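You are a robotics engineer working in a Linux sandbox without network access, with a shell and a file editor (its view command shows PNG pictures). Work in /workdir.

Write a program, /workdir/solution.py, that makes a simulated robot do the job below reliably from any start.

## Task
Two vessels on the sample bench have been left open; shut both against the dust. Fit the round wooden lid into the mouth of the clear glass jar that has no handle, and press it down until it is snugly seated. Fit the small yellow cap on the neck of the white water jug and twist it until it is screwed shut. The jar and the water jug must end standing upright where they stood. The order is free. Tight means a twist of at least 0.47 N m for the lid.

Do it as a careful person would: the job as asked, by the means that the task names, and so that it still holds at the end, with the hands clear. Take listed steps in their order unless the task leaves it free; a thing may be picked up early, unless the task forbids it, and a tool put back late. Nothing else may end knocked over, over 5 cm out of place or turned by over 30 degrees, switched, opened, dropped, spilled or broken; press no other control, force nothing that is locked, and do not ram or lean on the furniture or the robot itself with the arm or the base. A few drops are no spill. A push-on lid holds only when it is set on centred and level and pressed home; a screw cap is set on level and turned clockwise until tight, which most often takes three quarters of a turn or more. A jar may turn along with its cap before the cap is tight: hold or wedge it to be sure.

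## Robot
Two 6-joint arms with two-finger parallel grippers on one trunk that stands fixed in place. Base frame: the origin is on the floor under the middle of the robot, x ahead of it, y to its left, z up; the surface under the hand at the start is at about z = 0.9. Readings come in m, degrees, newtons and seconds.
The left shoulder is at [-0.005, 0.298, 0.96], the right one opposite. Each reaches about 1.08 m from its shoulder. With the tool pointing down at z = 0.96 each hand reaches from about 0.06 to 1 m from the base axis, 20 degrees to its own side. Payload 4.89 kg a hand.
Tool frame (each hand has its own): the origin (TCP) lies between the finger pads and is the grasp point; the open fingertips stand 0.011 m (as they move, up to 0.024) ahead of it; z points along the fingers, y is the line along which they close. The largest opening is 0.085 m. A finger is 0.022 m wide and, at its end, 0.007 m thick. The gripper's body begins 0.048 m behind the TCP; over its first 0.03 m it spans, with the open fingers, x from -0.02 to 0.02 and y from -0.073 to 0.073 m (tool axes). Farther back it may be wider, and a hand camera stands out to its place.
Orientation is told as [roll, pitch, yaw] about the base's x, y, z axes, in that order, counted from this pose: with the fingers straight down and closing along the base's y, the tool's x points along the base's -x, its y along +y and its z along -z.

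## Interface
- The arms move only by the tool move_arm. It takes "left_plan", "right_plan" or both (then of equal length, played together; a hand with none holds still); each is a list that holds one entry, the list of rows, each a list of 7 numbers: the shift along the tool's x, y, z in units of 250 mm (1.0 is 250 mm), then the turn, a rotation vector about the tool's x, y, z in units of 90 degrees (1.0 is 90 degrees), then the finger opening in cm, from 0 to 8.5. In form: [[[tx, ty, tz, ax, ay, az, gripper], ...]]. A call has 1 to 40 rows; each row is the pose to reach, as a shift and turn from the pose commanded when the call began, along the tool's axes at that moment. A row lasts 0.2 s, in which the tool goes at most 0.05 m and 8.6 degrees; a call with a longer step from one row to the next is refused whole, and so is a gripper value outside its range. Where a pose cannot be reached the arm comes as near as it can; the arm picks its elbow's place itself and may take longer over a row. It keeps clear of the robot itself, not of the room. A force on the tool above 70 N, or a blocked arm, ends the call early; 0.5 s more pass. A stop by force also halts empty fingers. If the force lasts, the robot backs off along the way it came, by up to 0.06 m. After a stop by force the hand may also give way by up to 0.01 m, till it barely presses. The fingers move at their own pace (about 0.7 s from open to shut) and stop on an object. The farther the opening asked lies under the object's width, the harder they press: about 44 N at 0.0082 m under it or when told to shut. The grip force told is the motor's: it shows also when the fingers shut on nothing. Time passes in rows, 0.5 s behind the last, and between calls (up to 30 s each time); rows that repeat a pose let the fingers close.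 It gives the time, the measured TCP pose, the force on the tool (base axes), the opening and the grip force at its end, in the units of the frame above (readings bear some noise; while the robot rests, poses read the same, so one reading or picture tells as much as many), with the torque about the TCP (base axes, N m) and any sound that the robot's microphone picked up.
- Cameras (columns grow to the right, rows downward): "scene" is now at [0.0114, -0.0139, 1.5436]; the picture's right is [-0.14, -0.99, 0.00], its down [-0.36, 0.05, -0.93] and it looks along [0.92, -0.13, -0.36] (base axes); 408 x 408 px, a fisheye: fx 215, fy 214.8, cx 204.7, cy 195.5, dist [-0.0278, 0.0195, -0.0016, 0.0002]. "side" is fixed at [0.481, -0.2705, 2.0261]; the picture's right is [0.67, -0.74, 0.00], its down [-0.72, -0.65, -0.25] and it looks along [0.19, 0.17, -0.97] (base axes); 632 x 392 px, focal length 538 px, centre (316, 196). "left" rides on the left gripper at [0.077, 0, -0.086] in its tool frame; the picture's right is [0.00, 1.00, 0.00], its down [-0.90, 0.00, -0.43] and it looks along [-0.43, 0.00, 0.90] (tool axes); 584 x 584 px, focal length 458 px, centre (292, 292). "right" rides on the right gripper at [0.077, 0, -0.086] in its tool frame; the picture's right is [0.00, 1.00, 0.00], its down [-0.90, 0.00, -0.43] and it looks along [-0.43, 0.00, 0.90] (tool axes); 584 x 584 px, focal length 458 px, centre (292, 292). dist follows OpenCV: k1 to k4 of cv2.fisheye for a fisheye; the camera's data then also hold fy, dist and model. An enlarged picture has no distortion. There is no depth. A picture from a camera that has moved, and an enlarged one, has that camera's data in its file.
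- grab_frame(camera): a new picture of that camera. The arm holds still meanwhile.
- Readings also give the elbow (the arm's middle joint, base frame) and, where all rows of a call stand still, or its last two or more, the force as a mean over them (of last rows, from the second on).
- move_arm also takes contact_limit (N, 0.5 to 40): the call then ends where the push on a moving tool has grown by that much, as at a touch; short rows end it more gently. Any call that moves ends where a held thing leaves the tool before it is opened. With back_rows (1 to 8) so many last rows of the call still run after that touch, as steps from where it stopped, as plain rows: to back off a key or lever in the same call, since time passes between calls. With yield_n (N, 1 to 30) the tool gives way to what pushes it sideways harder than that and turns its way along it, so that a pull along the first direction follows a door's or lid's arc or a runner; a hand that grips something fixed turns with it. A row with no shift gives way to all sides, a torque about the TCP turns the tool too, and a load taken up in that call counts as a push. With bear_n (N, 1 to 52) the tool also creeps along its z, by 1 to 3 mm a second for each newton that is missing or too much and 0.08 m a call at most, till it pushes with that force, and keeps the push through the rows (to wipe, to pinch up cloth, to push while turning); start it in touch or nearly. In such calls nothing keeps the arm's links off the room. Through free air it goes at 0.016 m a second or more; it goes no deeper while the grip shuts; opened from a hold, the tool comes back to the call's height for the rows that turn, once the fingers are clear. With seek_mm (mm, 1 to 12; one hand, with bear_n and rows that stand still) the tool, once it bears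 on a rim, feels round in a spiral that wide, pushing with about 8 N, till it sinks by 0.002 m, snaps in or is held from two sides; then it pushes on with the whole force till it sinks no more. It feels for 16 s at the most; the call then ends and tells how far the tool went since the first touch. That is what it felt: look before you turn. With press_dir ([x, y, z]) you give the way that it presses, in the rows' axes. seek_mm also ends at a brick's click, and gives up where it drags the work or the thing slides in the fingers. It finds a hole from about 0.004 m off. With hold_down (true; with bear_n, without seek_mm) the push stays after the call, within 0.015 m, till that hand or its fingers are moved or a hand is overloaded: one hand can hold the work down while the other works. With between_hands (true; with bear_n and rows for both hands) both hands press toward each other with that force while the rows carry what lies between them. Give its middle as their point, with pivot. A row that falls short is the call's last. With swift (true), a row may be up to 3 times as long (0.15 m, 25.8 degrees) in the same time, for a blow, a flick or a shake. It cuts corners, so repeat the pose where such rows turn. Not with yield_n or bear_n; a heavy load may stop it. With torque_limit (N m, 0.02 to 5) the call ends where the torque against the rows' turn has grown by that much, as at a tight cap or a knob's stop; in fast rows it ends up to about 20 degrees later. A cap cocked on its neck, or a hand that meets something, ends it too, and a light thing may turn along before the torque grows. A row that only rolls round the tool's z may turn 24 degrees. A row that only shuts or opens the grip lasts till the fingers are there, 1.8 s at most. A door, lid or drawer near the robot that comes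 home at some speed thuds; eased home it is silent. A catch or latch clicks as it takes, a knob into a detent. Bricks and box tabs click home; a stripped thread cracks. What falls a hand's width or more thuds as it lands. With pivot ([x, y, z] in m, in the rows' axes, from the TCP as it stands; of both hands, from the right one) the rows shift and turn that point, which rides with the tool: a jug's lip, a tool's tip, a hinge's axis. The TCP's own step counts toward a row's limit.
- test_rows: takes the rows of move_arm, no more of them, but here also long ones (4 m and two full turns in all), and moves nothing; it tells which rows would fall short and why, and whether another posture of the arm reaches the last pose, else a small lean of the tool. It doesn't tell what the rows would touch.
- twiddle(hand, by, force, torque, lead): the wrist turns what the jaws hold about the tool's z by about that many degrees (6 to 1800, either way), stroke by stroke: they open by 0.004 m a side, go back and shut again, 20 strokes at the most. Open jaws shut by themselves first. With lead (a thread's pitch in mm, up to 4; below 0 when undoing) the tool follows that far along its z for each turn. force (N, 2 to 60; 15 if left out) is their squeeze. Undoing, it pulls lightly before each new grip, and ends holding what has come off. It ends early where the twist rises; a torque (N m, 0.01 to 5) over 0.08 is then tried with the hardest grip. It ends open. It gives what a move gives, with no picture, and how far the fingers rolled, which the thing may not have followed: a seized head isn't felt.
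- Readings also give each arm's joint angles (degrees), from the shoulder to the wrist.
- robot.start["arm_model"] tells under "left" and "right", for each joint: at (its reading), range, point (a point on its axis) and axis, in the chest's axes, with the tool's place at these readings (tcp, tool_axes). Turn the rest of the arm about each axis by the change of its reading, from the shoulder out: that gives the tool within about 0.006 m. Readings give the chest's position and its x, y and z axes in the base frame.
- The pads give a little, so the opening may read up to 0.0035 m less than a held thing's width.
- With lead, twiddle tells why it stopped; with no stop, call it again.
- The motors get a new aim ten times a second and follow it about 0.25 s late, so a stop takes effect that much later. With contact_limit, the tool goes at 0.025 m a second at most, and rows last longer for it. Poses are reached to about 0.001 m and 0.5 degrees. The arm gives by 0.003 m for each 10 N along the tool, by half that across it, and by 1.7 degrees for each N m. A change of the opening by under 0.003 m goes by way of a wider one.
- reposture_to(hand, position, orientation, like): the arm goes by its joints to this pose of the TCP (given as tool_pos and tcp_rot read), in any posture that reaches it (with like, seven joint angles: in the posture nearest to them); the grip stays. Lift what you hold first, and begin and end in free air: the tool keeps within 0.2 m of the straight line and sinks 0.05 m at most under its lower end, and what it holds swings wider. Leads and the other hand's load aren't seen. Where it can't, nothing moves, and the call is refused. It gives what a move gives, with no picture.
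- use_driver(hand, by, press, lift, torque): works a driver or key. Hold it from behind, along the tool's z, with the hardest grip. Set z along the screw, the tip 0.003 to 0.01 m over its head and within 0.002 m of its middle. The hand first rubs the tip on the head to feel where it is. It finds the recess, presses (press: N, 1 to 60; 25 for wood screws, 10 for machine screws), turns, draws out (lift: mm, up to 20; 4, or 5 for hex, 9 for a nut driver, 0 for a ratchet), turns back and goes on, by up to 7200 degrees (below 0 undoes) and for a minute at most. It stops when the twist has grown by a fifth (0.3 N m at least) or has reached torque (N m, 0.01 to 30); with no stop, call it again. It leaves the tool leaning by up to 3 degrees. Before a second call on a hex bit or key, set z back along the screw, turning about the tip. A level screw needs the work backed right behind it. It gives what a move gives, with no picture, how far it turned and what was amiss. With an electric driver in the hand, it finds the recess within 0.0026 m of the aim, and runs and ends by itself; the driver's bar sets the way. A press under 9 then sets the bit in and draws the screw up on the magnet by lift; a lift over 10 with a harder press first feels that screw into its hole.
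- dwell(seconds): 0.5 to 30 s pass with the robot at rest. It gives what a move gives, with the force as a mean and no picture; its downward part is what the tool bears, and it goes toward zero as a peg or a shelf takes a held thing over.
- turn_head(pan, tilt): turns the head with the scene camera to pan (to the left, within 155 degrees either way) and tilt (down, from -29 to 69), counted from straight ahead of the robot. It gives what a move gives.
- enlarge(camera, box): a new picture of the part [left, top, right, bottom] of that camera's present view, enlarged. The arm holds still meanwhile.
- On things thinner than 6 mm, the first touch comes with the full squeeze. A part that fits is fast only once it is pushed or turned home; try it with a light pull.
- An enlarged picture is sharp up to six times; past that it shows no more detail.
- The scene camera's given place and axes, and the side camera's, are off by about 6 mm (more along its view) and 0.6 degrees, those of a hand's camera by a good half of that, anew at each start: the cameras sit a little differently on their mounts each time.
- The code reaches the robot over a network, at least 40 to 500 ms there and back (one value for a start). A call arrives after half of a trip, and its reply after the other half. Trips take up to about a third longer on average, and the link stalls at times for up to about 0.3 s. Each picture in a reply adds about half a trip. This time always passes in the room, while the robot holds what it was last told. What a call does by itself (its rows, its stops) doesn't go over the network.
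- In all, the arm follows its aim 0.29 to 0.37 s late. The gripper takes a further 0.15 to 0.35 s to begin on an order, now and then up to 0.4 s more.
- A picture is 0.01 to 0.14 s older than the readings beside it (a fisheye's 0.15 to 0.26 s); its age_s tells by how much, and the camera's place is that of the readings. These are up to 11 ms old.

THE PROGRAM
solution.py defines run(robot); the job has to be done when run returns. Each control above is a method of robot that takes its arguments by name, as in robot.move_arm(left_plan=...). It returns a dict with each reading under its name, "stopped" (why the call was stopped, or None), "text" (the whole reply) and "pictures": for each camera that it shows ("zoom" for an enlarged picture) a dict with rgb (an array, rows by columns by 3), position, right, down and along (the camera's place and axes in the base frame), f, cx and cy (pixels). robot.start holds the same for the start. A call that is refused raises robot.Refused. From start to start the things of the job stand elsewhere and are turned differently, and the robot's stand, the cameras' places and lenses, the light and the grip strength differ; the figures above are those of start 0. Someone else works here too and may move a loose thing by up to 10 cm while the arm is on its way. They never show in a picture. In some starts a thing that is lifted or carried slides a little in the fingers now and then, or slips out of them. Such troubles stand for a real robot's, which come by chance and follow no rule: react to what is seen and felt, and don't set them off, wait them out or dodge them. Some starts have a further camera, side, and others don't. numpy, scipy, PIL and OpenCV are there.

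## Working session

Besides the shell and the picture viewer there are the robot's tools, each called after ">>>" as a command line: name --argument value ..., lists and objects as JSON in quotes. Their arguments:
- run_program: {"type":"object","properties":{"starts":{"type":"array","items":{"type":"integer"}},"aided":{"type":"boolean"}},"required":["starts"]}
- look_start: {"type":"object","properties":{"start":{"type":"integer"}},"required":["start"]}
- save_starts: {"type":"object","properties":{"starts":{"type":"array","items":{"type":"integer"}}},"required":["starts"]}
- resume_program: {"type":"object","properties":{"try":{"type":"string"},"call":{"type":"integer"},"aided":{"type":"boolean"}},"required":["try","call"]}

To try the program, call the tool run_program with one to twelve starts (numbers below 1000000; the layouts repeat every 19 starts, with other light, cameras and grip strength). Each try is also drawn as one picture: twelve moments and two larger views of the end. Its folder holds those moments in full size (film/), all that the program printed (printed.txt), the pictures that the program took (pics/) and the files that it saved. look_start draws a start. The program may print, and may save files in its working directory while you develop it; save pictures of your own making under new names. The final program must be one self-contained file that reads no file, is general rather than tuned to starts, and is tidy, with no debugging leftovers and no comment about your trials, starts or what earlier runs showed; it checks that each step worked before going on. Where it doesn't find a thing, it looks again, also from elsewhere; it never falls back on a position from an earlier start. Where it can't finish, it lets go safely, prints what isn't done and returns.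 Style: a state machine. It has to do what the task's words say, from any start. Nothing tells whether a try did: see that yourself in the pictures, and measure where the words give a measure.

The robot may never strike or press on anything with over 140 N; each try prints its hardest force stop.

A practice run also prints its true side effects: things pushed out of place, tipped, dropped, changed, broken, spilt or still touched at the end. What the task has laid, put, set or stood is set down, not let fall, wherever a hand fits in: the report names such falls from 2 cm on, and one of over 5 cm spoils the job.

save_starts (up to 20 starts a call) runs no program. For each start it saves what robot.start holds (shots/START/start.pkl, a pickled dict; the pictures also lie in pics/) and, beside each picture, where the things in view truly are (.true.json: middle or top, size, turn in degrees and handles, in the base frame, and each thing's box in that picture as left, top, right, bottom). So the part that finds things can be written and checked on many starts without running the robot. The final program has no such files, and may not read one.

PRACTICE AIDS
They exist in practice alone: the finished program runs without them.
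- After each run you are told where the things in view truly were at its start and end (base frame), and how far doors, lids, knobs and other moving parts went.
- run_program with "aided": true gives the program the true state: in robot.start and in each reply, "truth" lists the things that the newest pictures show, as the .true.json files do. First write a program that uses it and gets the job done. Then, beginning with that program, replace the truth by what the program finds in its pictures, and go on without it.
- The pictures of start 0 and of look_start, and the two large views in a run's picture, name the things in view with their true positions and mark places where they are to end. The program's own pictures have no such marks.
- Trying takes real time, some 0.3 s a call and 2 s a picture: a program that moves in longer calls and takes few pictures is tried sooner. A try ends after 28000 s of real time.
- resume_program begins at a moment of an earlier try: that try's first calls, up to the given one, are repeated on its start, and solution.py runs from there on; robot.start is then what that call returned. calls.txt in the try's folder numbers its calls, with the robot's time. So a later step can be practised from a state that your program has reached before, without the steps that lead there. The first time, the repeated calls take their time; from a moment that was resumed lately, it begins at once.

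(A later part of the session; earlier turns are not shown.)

```bash
cd /workdir && cat src/p4.py
```

```text
# ---------------------------------------------------------------- the job

LID_OPENING, LID_LEAN, LID_GRIP = 0.05, 12, 0.017
CAP_OPENING = 0.064
TWIST_OPENING, TWIST_LEAN, TWIST_FORCE, TIGHT = 0.034, 35, 55, 0.6


def around_lid(place, foot, axis, gap, opening=LID_OPENING):
    """Both hands, face to face along the axis, each with its fingertips this gap away from the lid's edge."""
    corner = np.array([-FINGER_HALF_WIDTH, 0, fingertip(LID_OPENING)])
    out = (np.sqrt(LID_RADIUS**2 - LID_OPENING**2 / 4) + gap) * heading(axis)
    centre = at(place, foot + LID_GRIP)
    return {"left": Pose.putting(corner, centre + out, axis - 180, LID_LEAN, opening),
            "right": Pose.putting(corner, centre - out, axis, LID_LEAN, opening)}


def around_cap(place, foot, yaw, lean, opening):
    """The right hand with its pads beside the cap and the fingertips just above its lower edge."""
    grip = foot + 0.002 + FINGER_HALF_WIDTH * np.sin(np.radians(lean)) + 0.008 * np.cos(np.radians(lean))
    return Pose.putting(np.array([0, 0, fingertip(2 * CAP_RADIUS) - 0.008]), at(place, grip), yaw, lean, opening)


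def lowest_edge(opening, lean):
    """The point of the tool that is midway between where the fingertips meet a level top."""
    return np.array([FINGER_HALF_WIDTH * np.sign(lean), 0, fingertip(opening)])


def looking_at(hand, target, yaw, distance):
    """The steepest pose in reach that has the target in the clear part of the hand camera's picture."""
    for lean in range(-10, 45, 5):
        pose = Pose.putting(np.array([0.077 - 0.3 * distance, 0, 0.954 * distance - 0.086]), target, yaw, lean, OPEN)
        pose = pose.raised(TRAVEL_HEIGHT + 0.02)
        if Arm(hand, pose).reaches:
            break
    return pose


class Job:
    """The state machine: each state does one step, checks it, and returns the next state."""

    ROUNDS = 5
    REST = {hand: Pose((0.36, 0.36 * SIDE[hand], BENCH + 0.34), (0, 0, 0), OPEN) for hand in HANDS}
    SURVEY = ({"left": Pose((0.42, 0.14, BENCH + 0.37), (0, -8, 0), OPEN),
               "right": Pose((0.54, -0.22, BENCH + 0.38), (0, -14, 0), OPEN)},
              {"left": Pose((0.54, 0.15, BENCH + 0.37), (0, 20, 55), OPEN),
               "right": Pose((0.57, -0.22, BENCH + 0.38), (0, 15, -55), OPEN)},
              {"left": Pose((0.53, 0.28, BENCH + 0.37), (0, 0, -75), OPEN),
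               "right": Pose((0.6, -0.31, BENCH + 0.37), (0, 0, 75), OPEN)})
    ELSEWHERE = ({"left": (0.5, 0.35), "right": (0.5, -0.1)}, {"left": (0.5, 0.05), "right": (0.55, -0.42)},
                 {"left": (0.78, 0.15), "right": (0.8, -0.4)}, {"left": (0.65, 0.35), "right": (0.8, -0.1)})

    def __init__(self, robot):
        self.arms = Arms(robot)
        self.first_views = [self.arms.look(hand, robot.start) for hand in HANDS]
        self.left_to_do = {"lid": self.ROUNDS, "cap": self.ROUNDS}
        self.done, self.troubles = set(), {}
        self.task, self.room, self.held = "lid", None, None
        self.on_vessel = {}

    def run(self):
        state = self.survey
        while state:
            try:
                state = state()
            except (Trouble, self.arms.robot.Refused) as trouble:
                state = self.note(trouble)
        for task, vessel in (("lid", "jar"), ("cap", "water jug")):
            print(f"The {vessel} is shut." if task in self.done else
                  f"Not done: the {vessel} is not shut with its {task}; {self.troubles.get(task, 'it was not tried')}.")

    def note(self, trouble):
        """Counts a trouble against the present task; the state that clears up after it follows."""
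        self.troubles[self.task] = str(trouble)
        self.left_to_do[self.task] -= 1
        return self.let_go if self.left_to_do[self.task] > -3 else None

    def open_tasks(self):
        return [task for task, rounds in self.left_to_do.items() if task not in self.done and rounds > 0]

    def next_task(self):
        if not self.open_tasks():
            return self.retire
        self.task = self.open_tasks()[0]
        for name in ("lid", "jar") if self.task == "lid" else ("cap", "jug"):
            if name not in self.room.places and name not in self.on_vessel:
                raise Trouble(f"the {name} was not found")
        if self.task == "lid":
            return self.check_lid if "lid" in self.on_vessel else self.reach_for_lid
        return self.tighten_cap if "cap" in self.on_vessel else self.reach_for_cap

    def retire(self):
        self.arms.travel(self.REST)

    def let_go(self):
        """Sets down whatever is held where it was taken from, and lifts the hands clear."""
        arms, held, self.held = self.arms, self.held, None
        if held:
            above = {hand: pose.raised(max(arms.aim[hand].place[2], BENCH + 0.25)) for hand, pose in held.items()}
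            if max(apart(arms.aim[hand].place, pose.place) for hand, pose in held.items()) > 0.01:
                arms.move({hand: arms.aim[hand].raised(above[hand].place[2]) for hand in held}, step=0.01)
                arms.move(above, step=0.01, turn=1 if len(held) == 2 else 6)
            arms.move({hand: pose.shifted(0.012 * UP) for hand, pose in held.items()}, contact_limit=6)
            arms.touch(held)
        for hand in HANDS:
            arms.unload(hand, np.zeros(3))
        if held or arms.aim["right"].opening == SHUT:
            arms.move({hand: arms.aim[hand].opened(CAP_OPENING + 0.006) for hand in held or ["right"]}, rest=2)
        arms.rise(HANDS)
        return self.survey if self.open_tasks() else self.retire

    # ------------------------------------------------------------ looking round

    def survey(self):
        arms, views = self.arms, self.first_views
        for station in self.SURVEY:
            arms.travel(station)
            views += [arms.look(hand) for hand in HANDS]
        if self.room is None:
            calibrate(list(arms.cameras.values()), views)
        self.first_views = []
        places = self.find_small_things(views)
        for targets in self.ELSEWHERE:
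            if {"jar", "lid", "cap"} <= {*places, *self.done} or self.on_vessel:
                break
            arms.travel({hand: looking_at(hand, at(place, BENCH), Arm.bearing(hand, np.array(place)), 0.45)
                         for hand, place in targets.items()})
            views += [arms.look(hand) for hand in HANDS]
            places = self.find_small_things(views)
        self.room = Room(views, places)
        self.find_jug(views)
        return self.next_task

    def find_small_things(self, views):
        places, self.on_vessel = {}, {}
        for name, shape in (("jar", JAR), ("measuring jug", MEASURING_JUG), ("lid", lid_at(BENCH)), ("cap", cap_at(BENCH))):
            place, evidence = shape.search(views)
            if evidence > 0.4:
                places[name] = (evidence, shape.refine(views, place))
        if {"jar", "measuring jug"} <= {*places} and apart(places["jar"][1], places["measuring jug"][1]) < 0.08:
            del places[min(("jar", "measuring jug"), key=lambda name: places[name][0])]
        return {name: place for name, (_, place) in places.items()}

    def find_jug(self, views):
        """Looks closely at each white thing in turn, till one has the jug's mouth."""
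        self.arms.travel({"left": self.REST["left"]})
        likely = [place for place in JUG.peaks(views, 0.03) if self.room.look_up(self.room.bench, at(place, BENCH)[None])]
        for guess in likely[:4]:
            close = []
            for aside in (-30, 30):
                yaw = Arm.bearing("right", guess) + aside
                self.arms.travel({"right": looking_at("right", at(guess, MOUTH_TOP - 0.02), yaw, 0.28)})
                close.append(self.arms.look("right"))
            place, evidence = MOUTH.search(close, guess, 0.13)
            if evidence > 0.45:
                self.room = Room(views + close, {**self.room.places, "jug": MOUTH.refine(close, place)})
                return

    def spot(self, name, shape, views, reach=0.13):
        """Finds a thing again near its last place; tells how far it has moved."""
        before = self.room.places[name]
        place, evidence = shape.search(views, before, reach)
        if evidence < 0.35:
            raise Trouble(f"the {name} was not seen near its place")
        self.room.places[name] = shape.refine(views, place)
        return apart(before, self.room.places[name])

    # ------------------------------------------------------------ the lid

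    def lid_axes(self, place, foot, but):
        """The ease of holding the lid at this place, by axis."""
        return {axis: min(self.room.ease(around_lid(place, foot, axis, 0.008), but),
                          1 if within_reach(around_lid(place, max(foot, BENCH + 0.215), axis, 0.008)) else -1)
                for axis in range(0, 200, 5)}

    def reach_for_lid(self):
        arms, places = self.arms, self.room.places
        eases = self.lid_axes(places["lid"], BENCH, ["lid"])
        at_jar = self.lid_axes(places["jar"], LID_SEAT, ["lid", "jar"])
        self.axis = max(eases, key=lambda axis: eases[axis] + 0.1 * at_jar[axis])
        if eases[self.axis] < 0:
            raise Trouble("there is no room for both hands at the lid")
        arms.travel(around_lid(places["lid"], BENCH + 0.215, self.axis, 0.008))
        views = [arms.look(hand) for hand in HANDS]
        moved = self.spot("lid", lid_at(BENCH), views)
        return self.reach_for_lid if moved > 0.008 else self.grasp_lid

    def grasp_lid(self):
        arms, places = self.arms, self.room.places
        arms.go(around_lid(places["lid"], BENCH + 0.06, self.axis, 0.008), contact_limit=4)
        if self.spot("lid", lid_at(BENCH), [arms.look(hand) for hand in HANDS]) > 0.008:
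            return self.reach_for_lid
        arms.go(around_lid(places["lid"], BENCH + 0.02, self.axis, 0.007), contact_limit=4)
        arms.go(around_lid(places["lid"], BENCH, self.axis, 0.007), step=0.003, contact_limit=4)
        for self.gap in (-0.003, -0.0045, -0.006, -0.0075):
            arms.go(around_lid(places["lid"], BENCH, self.axis, self.gap), step=0.002, rest=3)
            if self.squeeze() > 7:
                self.held = around_lid(places["lid"], BENCH, self.axis, self.gap)
                return self.carry_lid
        raise Trouble("the lid was not felt between the hands")

    def squeeze(self):
        return (self.arms.force("left") - self.arms.force("right")) @ heading(self.axis) / 2

    def shift_lid(self, place, foot, axis):
        """Carries the lid straight to a place, turning the hands about it."""
        start = (self.arms.aim["left"].place + self.arms.aim["right"].place) / 2
        start_foot = start[2] - around_lid(start, 0, self.axis, self.gap)["left"].place[2]
        shares = np.linspace(0, 1, int(abs(axis - self.axis) / 2) + 2)[1:]
        stations = [around_lid(start[:2] + s * (place - start[:2]), start_foot + s * (foot - start_foot),
                               self.axis + s * (axis - self.axis), self.gap) for s in shares]
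        stopped = self.arms.move(*stations, step=0.01, rest=3)
        self.axis = axis
        if self.squeeze() < 3:
            self.held = None
            raise Trouble("the lid slipped from the hands")
        if stopped:
            raise Trouble("the hands were stopped while they carried the lid")

    def carry_lid(self):
        self.shift_lid(self.room.places["lid"], BENCH + 0.205, self.axis)
        return self.hover_lid

    def hover_lid(self):
        jar = self.room.places["jar"]
        eases = self.lid_axes(jar, LID_SEAT, ["lid", "jar"])
        axis = max(eases, key=lambda axis: eases[axis] - abs(axis - self.axis) / 300)
        if eases[axis] < 0:
            raise Trouble("there is no room for both hands at the jar")
        for foot in (BENCH + 0.205, JAR_TOP + 0.012):
            self.shift_lid(self.room.places["jar"], foot, axis)
            views = [self.arms.look(hand) for hand in HANDS]
            for view in views:
                view.hide(drum(self.room.places["jar"], LID_RADIUS, foot, foot + LID_HEIGHT))
            if self.spot("jar", JAR, views) > 0.006:
                self.shift_lid(jar, BENCH + 0.205, axis)
                return self.hover_lid
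        return self.seat_lid

    def seat_lid(self):
        arms, jar = self.arms, self.room.places["jar"]
        self.shift_lid(jar, JAR_TOP + 0.005, self.axis)
        arms.touch(around_lid(jar, LID_SEAT - 0.004, self.axis, self.gap), 4)
        level = around_lid(jar, LID_SEAT, self.axis, self.gap)
        if np.mean([arms.pose(hand).place[2] - level[hand].place[2] for hand in HANDS]) > 0.005:
            raise Trouble("the lid met the jar's rim")
        self.held = None
        arms.move({hand: arms.aim[hand].opened(OPEN) for hand in HANDS}, rest=3)
        arms.rise(HANDS)
        self.on_vessel["lid"] = self.room.places.pop("lid")
        return self.check_lid

    def check_lid(self):
        arms, jar = self.arms, self.room.places["jar"]
        views = [arms.look(hand) for hand in HANDS]
        place, evidence = lid_at(LID_SEAT).search(views, jar, 0.03)
        if evidence < 0.35 or apart(lid_at(LID_SEAT).refine(views, place), jar) > 0.005:
            raise Trouble("the lid does not lie in the jar's mouth")
        return self.press_lid

    def press_lid(self):
        arms, jar = self.arms, self.room.places["jar"]
        top = LID_SEAT + LID_HEIGHT
        for lean, hand in itertools.product((0, 15, 30), HANDS):
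            tips = lowest_edge(SHUT, lean)
            pose = Pose.putting(tips, at(jar, top), Arm.bearing(hand, jar), lean, SHUT)
            if within_reach({hand: pose.raised(TRAVEL_HEIGHT)}):
                break
        other = HANDS[hand == "left"]
        arms.travel({other: self.REST[other]})
        arms.travel({hand: pose.raised(TRAVEL_HEIGHT)})
        self.spot("jar", lid_at(LID_SEAT), [arms.look(hand)])
        arms.go({hand: pose.shifted(0.014 * UP)}, contact_limit=4)
        if not arms.touch({hand: pose.shifted(-0.008 * UP)}):
            raise Trouble("the lid was not felt on the jar")
        for force in (15, 35, 35):
            arms.bear(hand, tips, force)
        proud = arms.pose(hand).point(tips)[2] - top
        arms.unload(hand, tips)
        arms.rise([hand])
        if proud > 0.003:
            raise Trouble("the lid did not go home in the jar")
        self.done.add("lid")
        return self.next_task

    # ------------------------------------------------------------ the cap

    def swing(self, pose_at):
        """The widest run of yaws, from high to low, over which the right hand fits at the jug."""
        middle = round(Arm.bearing("right", self.room.places["jug"]))
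        runs = [[]]
        for yaw in range(middle + 55, middle - 56, -5):
            pose = pose_at(yaw)
            fits = within_reach({"right": pose.shifted(0.04 * UP)})
            if fits and self.room.ease({"right": pose}, ["jug", "cap"]) > 0:
                runs[-1].append(yaw)
            else:
                runs.append([])
        widest = max(runs, key=len) or [middle]
        return widest[0], widest[-1]

    def cap_swing(self, lean):
        return self.swing(lambda yaw: around_cap(self.room.places["jug"], CAP_SEAT, yaw, lean, CAP_OPENING))

    def reach_for_cap(self):
        arms, places = self.arms, self.room.places
        arms.travel({"left": self.REST["left"]})
        arms.travel({"right": looking_at("right", at(places["cap"], BENCH), Arm.bearing("right", places["cap"]), 0.38)})
        self.spot("cap", cap_at(BENCH), [arms.look("right")])
        merits = {}
        for lean in (10, 20, 26, 32):
            first, last = self.cap_swing(lean)
            for yaw in range(-100, 160, 5) if first - last >= 60 else ():
                pose = around_cap(places["cap"], BENCH, yaw, lean, CAP_OPENING)
                ease = self.room.ease({"right": pose}, ["cap"])
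                if ease > 0 and within_reach({"right": pose.raised(TRAVEL_HEIGHT)}):
                    merits[yaw, lean] = ease + min(first - last, 90) / 150 - abs(yaw - 20) / 600 - abs(lean - 20) / 60
        if not merits:
            raise Trouble("there is no room for the hand at the cap")
        self.yaw, self.lean = max(merits, key=merits.get)
        return self.grasp_cap

    def grasp_cap(self):
        arms, places = self.arms, self.room.places

        def above(height):
            return {"right": around_cap(places["cap"], BENCH + height, self.yaw, self.lean, CAP_OPENING)}

        arms.travel(above(0.245))
        arms.go(above(0.05), contact_limit=4)
        if self.spot("cap", cap_at(BENCH), [arms.look("right")]) > 0.006:
            return self.reach_for_cap
        arms.go(above(0.026), contact_limit=4)
        arms.go(above(0), step=0.003, contact_limit=4)
        arms.go({"right": arms.aim["right"].opened(SHUT)}, rest=3)
        self.check_grip()
        self.held = {"right": arms.aim["right"]}
        self.in_hand = arms.pose("right").local(at(places["cap"], BENCH)) * [1, 0, 1]
        arms.rise(["right"])
        return self.hover_cap

    def check_grip(self):
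        if abs(self.arms.pose("right").opening - 2 * CAP_RADIUS) > 0.004:
            self.held = None
            raise Trouble("the cap is not in the fingers")

    def holding_cap(self, foot, yaw):
        return {"right": Pose.putting(self.in_hand, at(self.room.places["jug"], foot), yaw, self.lean, SHUT)}

    def look_past_cap(self):
        self.check_grip()
        view = self.arms.look("right")
        foot = view.pose.point(self.in_hand)
        view.hide(drum(foot, CAP_RADIUS, foot[2], foot[2] + CAP_HEIGHT))
        return view

    def hover_cap(self):
        arms = self.arms
        first, last = self.cap_swing(self.lean)
        if first - last < 30:
            raise Trouble("the jug is out of the hand's reach")
        arms.travel(self.holding_cap(NECK_TOP + 0.045, (first + last) / 2))
        views = [self.look_past_cap()]
        if self.spot("jug", MOUTH, views) > 0.012:
            return self.hover_cap
        views = []
        for foot, yaw in ((NECK_TOP + 0.024, max(last, first - 70)), (NECK_TOP + 0.018, first)):
            arms.go(self.holding_cap(foot, yaw))
            views.append(self.look_past_cap())
            if self.spot("jug", MOUTH, views[-1:]) > 0.006:
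                return self.hover_cap
        self.room.places["jug"] = MOUTH.refine(views, self.room.places["jug"])
        return self.set_cap

    def set_cap(self):
        arms = self.arms
        yaw = arms.aim["right"].angles[2]
        arms.go(self.holding_cap(NECK_TOP + 0.006, yaw), step=0.004, contact_limit=4)
        touched = arms.touch(self.holding_cap(CAP_SEAT - 0.01, yaw), 4)
        self.check_grip()
        if not touched or arms.pose("right").point(self.in_hand)[2] > CAP_SEAT + 0.005:
            raise Trouble("the cap did not go over the jug's neck")
        self.held = None
        self.on_vessel["cap"] = self.room.places.pop("cap")
        return self.run_cap_down

    def run_cap_down(self):
        """Turns the cap in the grip through most of the thread, bearing down so that the jug stays put."""
        arms, pivot = self.arms, self.in_hand
        first, last = self.cap_swing(self.lean)
        remaining = 220
        while remaining > 0:
            stroke = min(first - last, remaining)
            count = int(np.ceil(stroke / 30))
            arms.bear("right", pivot, 14)
            for _ in range(count):
                arms.bear("right", pivot, 14, stroke / count)
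                if arms.torque("right", pivot)[2] > 0.16:
                    remaining = 0
                    break
            remaining -= stroke
            self.check_grip()
            arms.unload("right", pivot)
            arms.go({"right": arms.aim["right"].opened(CAP_OPENING)}, rest=2)
            if remaining > 0:
                arms.go(*({"right": arms.aim["right"].turned(pivot, (0, 0, back))} for back in np.linspace(0, stroke, 18)[1:]))
                arms.go({"right": arms.aim["right"].opened(SHUT)}, rest=3)
                self.check_grip()
        arms.rise(["right"], NECK_TOP + 0.06)
        return self.tighten_cap

    def tighten_cap(self):
        """Presses both fingertips on the cap's top and turns till the twist is there."""
        arms, places = self.arms, self.room.places
        tips = lowest_edge(TWIST_OPENING, TWIST_LEAN)
        top = CAP_SEAT + CAP_HEIGHT

        def on_top(height, yaw):
            return Pose.putting(tips, at(places["jug"], top + height), yaw, TWIST_LEAN, TWIST_OPENING)

        first, last = self.swing(lambda yaw: on_top(0, yaw))
        first = min(first, round(Arm.bearing("right", places["jug"])) + 25)
        arms.travel({"right": on_top(0.045, last + 10)})
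        views = [arms.look("right")]
        arms.go({"right": on_top(0.035, first)})
        views.append(arms.look("right"))
        if self.spot("jug", cap_at(CAP_SEAT - 0.001), views) > 0.01:
            return self.tighten_cap
        arms.go({"right": on_top(0.008, first)}, step=0.01, contact_limit=4)
        if not arms.touch({"right": on_top(-0.012, first)}):
            raise Trouble("the cap was not felt on the jug")
        twists = [0.0]
        for force in (15, 30, 45, TWIST_FORCE):
            self.twist(tips, force, 0)
        while arms.aim["right"].angles[2] > last + 3 and twists[-1] < TIGHT:
            twists.append(self.twist(tips, TWIST_FORCE, 6 if twists[-1] < 0.15 else 2.5))
            if len(twists) > 5 and twists[-4] > 0.25 and twists[-1] < twists[-4] + 0.02:
                break
        arms.unload("right", tips)
        arms.rise(["right"], NECK_TOP + 0.06)
        if max(twists) < TIGHT:
            raise Trouble(f"the cap's twist came to only {max(twists):.2f} N m")
        self.done.add("cap")
        return self.next_task

    def twist(self, tips, force, turn):
        """One step of turning with the load shared evenly between the fingertips; gives the twist."""
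        roll, _, yaw = self.arms.aim["right"].angles
        evened = np.clip(roll + 1.5 * self.arms.torque("right", tips) @ heading(yaw), -2.5, 2.5)
        if self.arms.bear("right", tips, force, turn, evened - roll):
            raise Trouble("the hand was stopped while it pressed on the cap")
        return self.arms.torque("right", tips)[2]


def run(robot):
    Job(robot).run()
```

```bash
cd /workdir && cat dev/hook.py build.sh dev/vis.py dev/c7.py last.sh m.py dev/data.py; ls runs | tail -30
```

```text
# ---- development hook
import pickle as _pk, traceback as _tb, time as _time, functools as _ft
_LOG=open('log.txt','w'); _DATA=[]; _T={}
np.set_printoptions(precision=4,suppress=True,linewidth=200)
def _log(*a): print(*a,file=_LOG,flush=True)
def _say(*a): print(*a); _log(*a)
def _truth(r):
    o={}
    for t in r.get('truth') or []:
        n={'sample jar':'jar','deionised water jug':'jug'}.get(t['name'],t['name'])
        if n=='lid' and t['size'][0]<0.06: n='cap'
        if n in ('jar','jug','lid','cap'): o[n]=t
    return o
class _R:
    def __init__(s,r): s._r=r; s.start=r.start; s.Refused=r.Refused; s.last=r.start; s.n=0; _T.update(_truth(r.start))
    def __getattr__(s,k):
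        def f(**kw):
            r=getattr(s._r,k)(**kw); s.n+=1
            if k=='grab_frame':
                h=kw['camera']; p=dict(r['pictures'][h]); p['jpg']=cv2.imencode('.png',p.pop('rgb'))[1]; l=s.last; t=_truth(r); _T.update(t)
                _DATA.append(dict(tag=str(s.n),state=_T.get('state'),cam=h,pic=p,truth=r.get('truth') or [],pos=l[h+'_tool_pos'],rot=l[h+'_tcp_rot'],w=l[h+'_width'],all={x:l[x] for x in l if x.endswith(('_pos','_rot','_width'))}))
                _log('  #%d look'%s.n,h,*['%s %s y%s t%s'%(n,x['centre'],x['yaw'],x['tilt']) for n,x in t.items()])
            elif 'left_tool_pos' in r:
                s.last=r; ex=[l[:110] for l in r['text'].split('\n') if not l.startswith(('clock','left','right','chest','head'))]
                _log('  #%d t%.0f'%(s.n,r['clock']),*['%s %s %s F%s T%s w%s g%s'%(h[0].upper(),r[h+'_tool_pos'],r[h+'_tcp_rot'],r[h+'_contact_force'],r[h+'_ft_torque'],r[h+'_width'],r[h+'_grip_force']) for h in HANDS if h+'_plan' in kw],ex or '')
                for l in ex:
                    if 'heard' in l or 'left the' in l: _say('   #%d'%s.n,l)
            return r
        return f
def _wrap(cls,name,after):
    f=getattr(cls,name)
    @_ft.wraps(f)
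    def g(self,*a,**k):
        r=f(self,*a,**k); after(self,a,r); return r
    setattr(cls,name,g)
def _state(name):
    f=getattr(Job,name)
    def g(self):
        _T['state']=name; _log('==',name,'#%d'%self.arms.robot.n); print(name+'#%d'%self.arms.robot.n,end=' ')
        return f(self)
    setattr(Job,name,g)
for _n,_f in list(vars(Job).items()):
    if callable(_f) and _f.__code__.co_argcount==1 and _n not in ('run','open_tasks','squeeze','check_grip','look_past_cap','next_task'): _state(_n)
def _e(n,p): return np.round((p[:2]-_T[n]['centre'][:2])*1000,1) if n in _T else np.round(p,4)
_wrap(Job,'spot',lambda s,a,r:_log('   spot',a[0],'moved %.1f'%(r*1000),'err',_e(a[0],s.room.places[a[0]])))
_wrap(Round,'search',lambda s,a,r:_log('   search',s.colour.__name__,'%.3f'%s.heights[0],r[0],'%.2f'%r[1]))
_wrap(Job,'note',lambda s,a,r:_say('\nTROUBLE',a[0]))
def _tw(s,a,r):
    _log('   twist %.2f'%r); _T.setdefault('tw',[]).append(round(float(r),2))
_wrap(Job,'twist',_tw)
def run(robot):
    R=_R(robot); t=_time.process_time()
    for h in HANDS:
        p=dict(robot.start['pictures'][h]); p['jpg']=cv2.imencode('.png',p.pop('rgb'))[1]; l=robot.start
        _DATA.append(dict(tag='0',state='start',cam=h,pic=p,truth=l.get('truth') or [],pos=l[h+'_tool_pos'],rot=l[h+'_tcp_rot'],w=l[h+'_width']))
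    try:
        j=Job(R); j.run()
        print('twists',_T.get('tw',[])[-8:],'cpu %.0f'%(_time.process_time()-t))
        _pk.dump({h:c.error for h,c in j.arms.cameras.items()},open('cal.pkl','wb'))
    except Exception:
        _say(_tb.format_exc()[-900:])
    _pk.dump(_DATA,open('data.pkl','wb'))
#!/bin/bash
cd /workdir; cat src/p[0-9].py > solution.py; [ "$1" = final ] || cat dev/hook.py >> solution.py; python3 -m py_compile solution.py
import glob
exec(''.join(open(f).read() for f in sorted(glob.glob('/workdir/src/p[0-9].py'))))
from data import load,RUNS
from mont import mont
import time,sys
np.set_printoptions(precision=2,suppress=True,linewidth=160)
import pickle
def mkall(D):
    C={}; V=[]
    for d in D:
        pose=Pose(d['pos'],d['rot'],d['w'])
        if d['cam'] not in C: C[d['cam']]=Camera(d['pic'],pose)
        v=View(C[d['cam']],pose,d['pic']['rgb']); v.rgb=d['pic']['rgb']; v.hand=d['cam']; v.tag=d['cam'][0]+d['tag']; V.append(v)
    return C,V
def cal(run):
    D,T=load(run); C,V=mkall(D); E=pickle.load(open('/workdir/dev/cal.pkl','rb'))[run]
    for h in C: C[h].error=E[h]
    return V,T
from vis import *
ims=[]
for run in RUNS:
    V,T=cal(run); t=time.time()
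    P={k:np.array(T[n]['centre'][:2]) for k,n in (('jar','sample jar'),('jug','deionised water jug'),('lid','lid'),('cap','cap'),('measuring jug','measuring jug'))}
    P['measuring jug']+=(-0.0065,0.017)
    j=Job.__new__(Job); j.room=Room(V,P)
    e=j.lid_axes(P['lid'],BENCH,['lid']); f=j.lid_axes(P['jar'],LID_SEAT,['lid','jar'])
    ch=lambda v:'.' if v==-1 else '-' if v<0 else str(int(min(v,0.99)*10))
    c={yaw:j.room.ease({'right':around_cap(P['cap'],BENCH,yaw,20,CAP_OPENING)},['cap']) for yaw in range(-100,160,10)}
    print(run[-2:],''.join(map(ch,e.values())),''.join(map(ch,f.values())),''.join(map(ch,c.values())),[a-b for a,b in [j.cap_swing(l) for l in (10,20,26,32)]],'%.1f'%(time.time()-t))
#!/bin/bash
ls -d /workdir/runs/* | tail -${1:-1} | head -1
import sys,cv2
from mont import mont
out=sys.argv[1]; cols=int(sys.argv[2]); fs=sys.argv[3:]
ims=[]
for f in fs:
    im=cv2.imread(f); cv2.putText(im,f.split('/')[-1][:-4],(3,16),0,0.55,(0,0,255),2); ims.append(im)
cv2.imwrite(out,mont(ims,cols))
import pickle,glob,cv2,numpy as np
from scipy.spatial.transform import Rotation as Rot
def load(run):
    D=pickle.load(open(run+'/data.pkl','rb')); T={}
    for d in D:
        d['pic']['rgb']=cv2.imdecode(d['pic'].pop('jpg'),1)
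        if d['rot'] is not None: d['R']=Rot.from_euler('xyz',d['rot'],degrees=True).as_matrix()@np.diag([-1,1,-1.])
        for t in d['truth']:
            n=t['name']
            if n=='lid' and t['size'][0]<0.06: n='cap'
            T[n]=t
    return [d for d in D if d['cam'] in ('left','right')],T
RUNS=sorted(glob.glob('/workdir/runs/01[45]_start*'),key=lambda r:int(r.split('start')[1]))
005_start2
006_start2
007_start2
008_start9
009_start2
010_start2
011_start2
012_start2
013_start19
013_start22
014_start38
014_start39
014_start40
014_start41
014_start42
014_start43
014_start44
014_start45
014_start46
014_start47
015_start48
015_start49
015_start50
015_start51
015_start52
015_start53
015_start54
015_start55
015_start56
016_start40
```

```bash
cd /workdir && ./build.sh && cd dev && python3 c7.py
```

```text
38 .793-------------------------........... 999999999999999999999999999999999999.... 99999999999999999987666789 [110, 110, 110, 110] 0.5
39 ...70---------------------.............. 9999999999999999999999999999999999999999 -------2014789987311137999 [85, 110, 110, 110] 0.5
40 ..95----------------0-----.............. 9999999999999999999999999999999999999999 -----887777542--0-------0- [105, 110, 110, 110] 0.5
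41 .-------------------------------........ 9999999741-------------------24899999999 -------------------------- [110, 110, 110, 110] 0.5
42 ...20-----------------------------...... .77777777777777778888999................ 99999999999999999999999999 [110, 110, 110, 110] 0.5
43 ..------------------------.............. 9999999999999999999999999999999999999999 999999999988877771------77 [110, 110, 110, 110] 0.5
44 ..83-------------------------........... 9999999999999999999999999999999999999999 99999999999999999999999999 [110, 110, 110, 110] 0.5
45 5573---------------------------04897.... 9999999999999999999999999999999999999999 -0-49999999999998643------ [110, 110, 110, 110] 0.5
46 ...50---------------------.............. 999999999999999999999999999999999999999. -------0135320------------ [0, 60, 90, 110] 0.4
47 ..93-------------------------........... 9999999999999999999999999999999999999999 6------9999999999999768--- [110, 110, 110, 110] 0.5
48 ...0----------------------.............. 9999999988999999999999999999999999999999 999999999998887772-----074 [110, 110, 110, 110] 0.5
49 ...50---------------------.............. 9999999988777788999999999999999999999999 67689999999999999999999999 [110, 110, 110, 110] 0.5
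50 9999850-----------------------014899.... 9999999999999999999999999999999999999999 43899999999999999999888889 [110, 110, 110, 110] 0.5
51 ..95-------------------------........... 99999999999999999999999999999999999999.. 65320--------------------- [110, 110, 110, 110] 0.5
52 .770--------------00-----------0........ 9999999999999999999999999999999999999999 95555999999999999999999999 [0, 110, 110, 110] 0.4
53 .792---------------------------0........ 9999999999999999999999999999999999999999 ---08999999999999988888999 [110, 110, 110, 110] 0.5
54 ..95-------------------------........... 9999999999999999999999999999999999999999 -0899999999999999999999999 [110, 110, 110, 110] 0.5
55 ..93---------------------------0........ 9999999999999999999999999999999999999999 889999999988877771------77 [110, 110, 110, 110] 0.5
56 ..74---------------------------0........ 9999999999999999999999999999999999999999 ----1999888777556-------55 [110, 110, 110, 110] 0.5
```

>>> run_program --starts '[0,2]' --aided true

```text
start 0: the program ran to its end; ended at 525 s after 237 calls; force stops 0; side effects: none; picture: runs/017_start0/film.png
truly, at the start (base frame, m): sample jar middle [0.599, 0.01, 0.982], turned 109.0 degrees; deionised water jug middle [0.853, -0.358, 0.999], turned -86.0 degrees; lid middle [0.54, -0.2, 0.911], turned 90.0 degrees; lid middle [0.58, 0.16, 0.913], turned 90.0 degrees; measuring jug middle [0.624, -0.42, 0.972], turned -70.0 degrees; sponge middle [0.54, 0.3, 0.916]
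truly, at the end (base frame, m): sample jar middle [0.542, 0.081, 0.982], turned 108.0 degrees; deionised water jug middle [0.853, -0.358, 0.999], turned -86.0 degrees; sponge middle [0.54, 0.3, 0.916]; lid middle [0.543, 0.081, 1.068], turned 93.0 degrees; measuring jug middle [0.624, -0.42, 0.972], turned -70.0 degrees; lid middle [0.485, -0.187, 0.911], turned -134.0 degrees
truly, parts that move: sample scale tare button slides from 0 (shut) to 2 (open) mm: -0 at the start, -0 to -0 on the way, -0 at the end; bottom left reference sample cabinet drawer slides from 0 (shut) to 125 (open) mm: 0 at the start, 0 to 0 on the way, 0 at the end; analyser hood turns from 0 (shut) to 95 (open) degrees: -0 at the start, -0 to -0 on the way, -0 at the end; left sample bench drawer slides from 0 (shut) to 415 (open) mm: 0 at the start, 0 to 0 on the way, 0 at the end; right sample bench drawer slides from 0 (shut) to 415 (open) mm: 0 at the start, 0 to 0 on the way, 0 at the end
survey#0 reach_for_lid#14 grasp_lid#18 carry_lid#25 hover_lid#26 hover_lid#33 seat_lid#39 check_lid#43 press_lid#45    #50 heard: snap
reach_for_cap#56 grasp_cap#59    #66 heard: thud
   #66 stopped in row 9 (right hand): the held thing left the tool; the commanded pose is now the measured one
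hover_cap#66 
TROUBLE the cap is not in the fingers
let_go#67 survey#68 reach_for_cap#85 grasp_cap#88 hover_cap#95 set_cap#101 
TROUBLE the cap did not go over the jug's neck
let_go#103 survey#110 reach_for_cap#127 grasp_cap#130 hover_cap#137 set_cap#143 
TROUBLE the cap did not go over the jug's neck
let_go#145 survey#152 reach_for_cap#169 grasp_cap#172 hover_cap#179 set_cap#185 
TROUBLE the cap did not go over the jug's neck
let_go#187 survey#194 reach_for_cap#211 grasp_cap#214 hover_cap#221 set_cap#227 
TROUBLE the cap did not go over the jug's neck
let_go#229 retire#236 The jar is shut.
Not done: the water jug is not shut with its cap; the cap did not go over the jug's neck.
twists [] cpu 78

start 2: the program ran to its end; ended at 830 s after 357 calls; force stops 0; side effects: none; picture: runs/017_start2/film.png
truly, at the start (base frame, m): sample jar middle [0.533, 0.007, 0.982], turned 80.0 degrees; deionised water jug middle [0.821, -0.095, 0.999], turned -164.0 degrees; measuring jug middle [0.58, -0.308, 0.972], turned -70.0 degrees; lid middle [0.58, 0.21, 0.913], turned 90.0 degrees; lid middle [0.54, -0.15, 0.911], turned 90.0 degrees
truly, at the end (base frame, m): sample jar middle [0.533, 0.007, 0.982], turned 80.0 degrees; deionised water jug middle [0.821, -0.094, 0.999], turned -165.0 degrees; measuring jug middle [0.58, -0.308, 0.972], turned -70.0 degrees; sponge middle [0.54, 0.35, 0.916]; lid middle [0.534, 0.007, 1.068], turned 90.0 degrees; sample scale tare button middle [0.716, 0.36, 0.964], slid to -0.0 (shut 0.0, open 0.002)
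truly, parts that move: sample scale tare button slides from 0 (shut) to 2 (open) mm: -0 at the start, -0 to -0 on the way, -0 at the end; spray bottle trigger turns from 0 (shut) to 20 (open) degrees: -0 at the start, -0 to -0 on the way, -0 at the end; left sample bench drawer slides from 0 (shut) to 415 (open) mm: 0 at the start, 0 to 0 on the way, 0 at the end; right sample bench drawer slides from 0 (shut) to 415 (open) mm: 0 at the start, 0 to 0 on the way, 0 at the end; analyser hood turns from 0 (shut) to 95 (open) degrees: -0 at the start, -0 to -0 on the way, -0 at the end; analyser start button slides from 0 (shut) to 4 (open) mm: -0 at the start, -0 to -0 on the way, -0 at the end; bottom left reference sample cabinet drawer slides from 0 (shut) to 125 (open) mm: 0 at the start, 0 to 0 on the way, 0 at the end
survey#0 reach_for_lid#14 grasp_lid#18 
TROUBLE the lid was not seen near its place
let_go#21 survey#22 reach_for_lid#37 grasp_lid#41 
TROUBLE the lid was not seen near its place
let_go#44 survey#45 reach_for_lid#60 grasp_lid#64 
TROUBLE the lid was not seen near its place
let_go#67 survey#68 reach_for_lid#83 grasp_lid#87 
TROUBLE the lid was not seen near its place
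let_go#90 survey#91 reach_for_lid#106 grasp_lid#110 carry_lid#117 hover_lid#118 seat_lid#124 check_lid#128 press_lid#130    #135 heard: snap
reach_for_cap#141 grasp_cap#144 hover_cap#151 set_cap#157 run_cap_down#159 tighten_cap#177    #202 stopped in row 5 (right hand): the held thing left the tool; the commanded pose is now the measured one

TROUBLE the cap's twist came to only 0.45 N m
let_go#203 survey#204 
TROUBLE the cap was not found
let_go#242 survey#242 
TROUBLE the cap was not found
let_go#280 survey#280 
TROUBLE the cap was not found
let_go#318 survey#318 
TROUBLE the cap was not found
let_go#356 retire#356 The jar is shut.
Not done: the water jug is not shut with its cap; the cap was not found.
twists [0.03, 0.1, 0.27, 0.34, 0.42, 0.45, 0.39, 0.34] cpu 260
```

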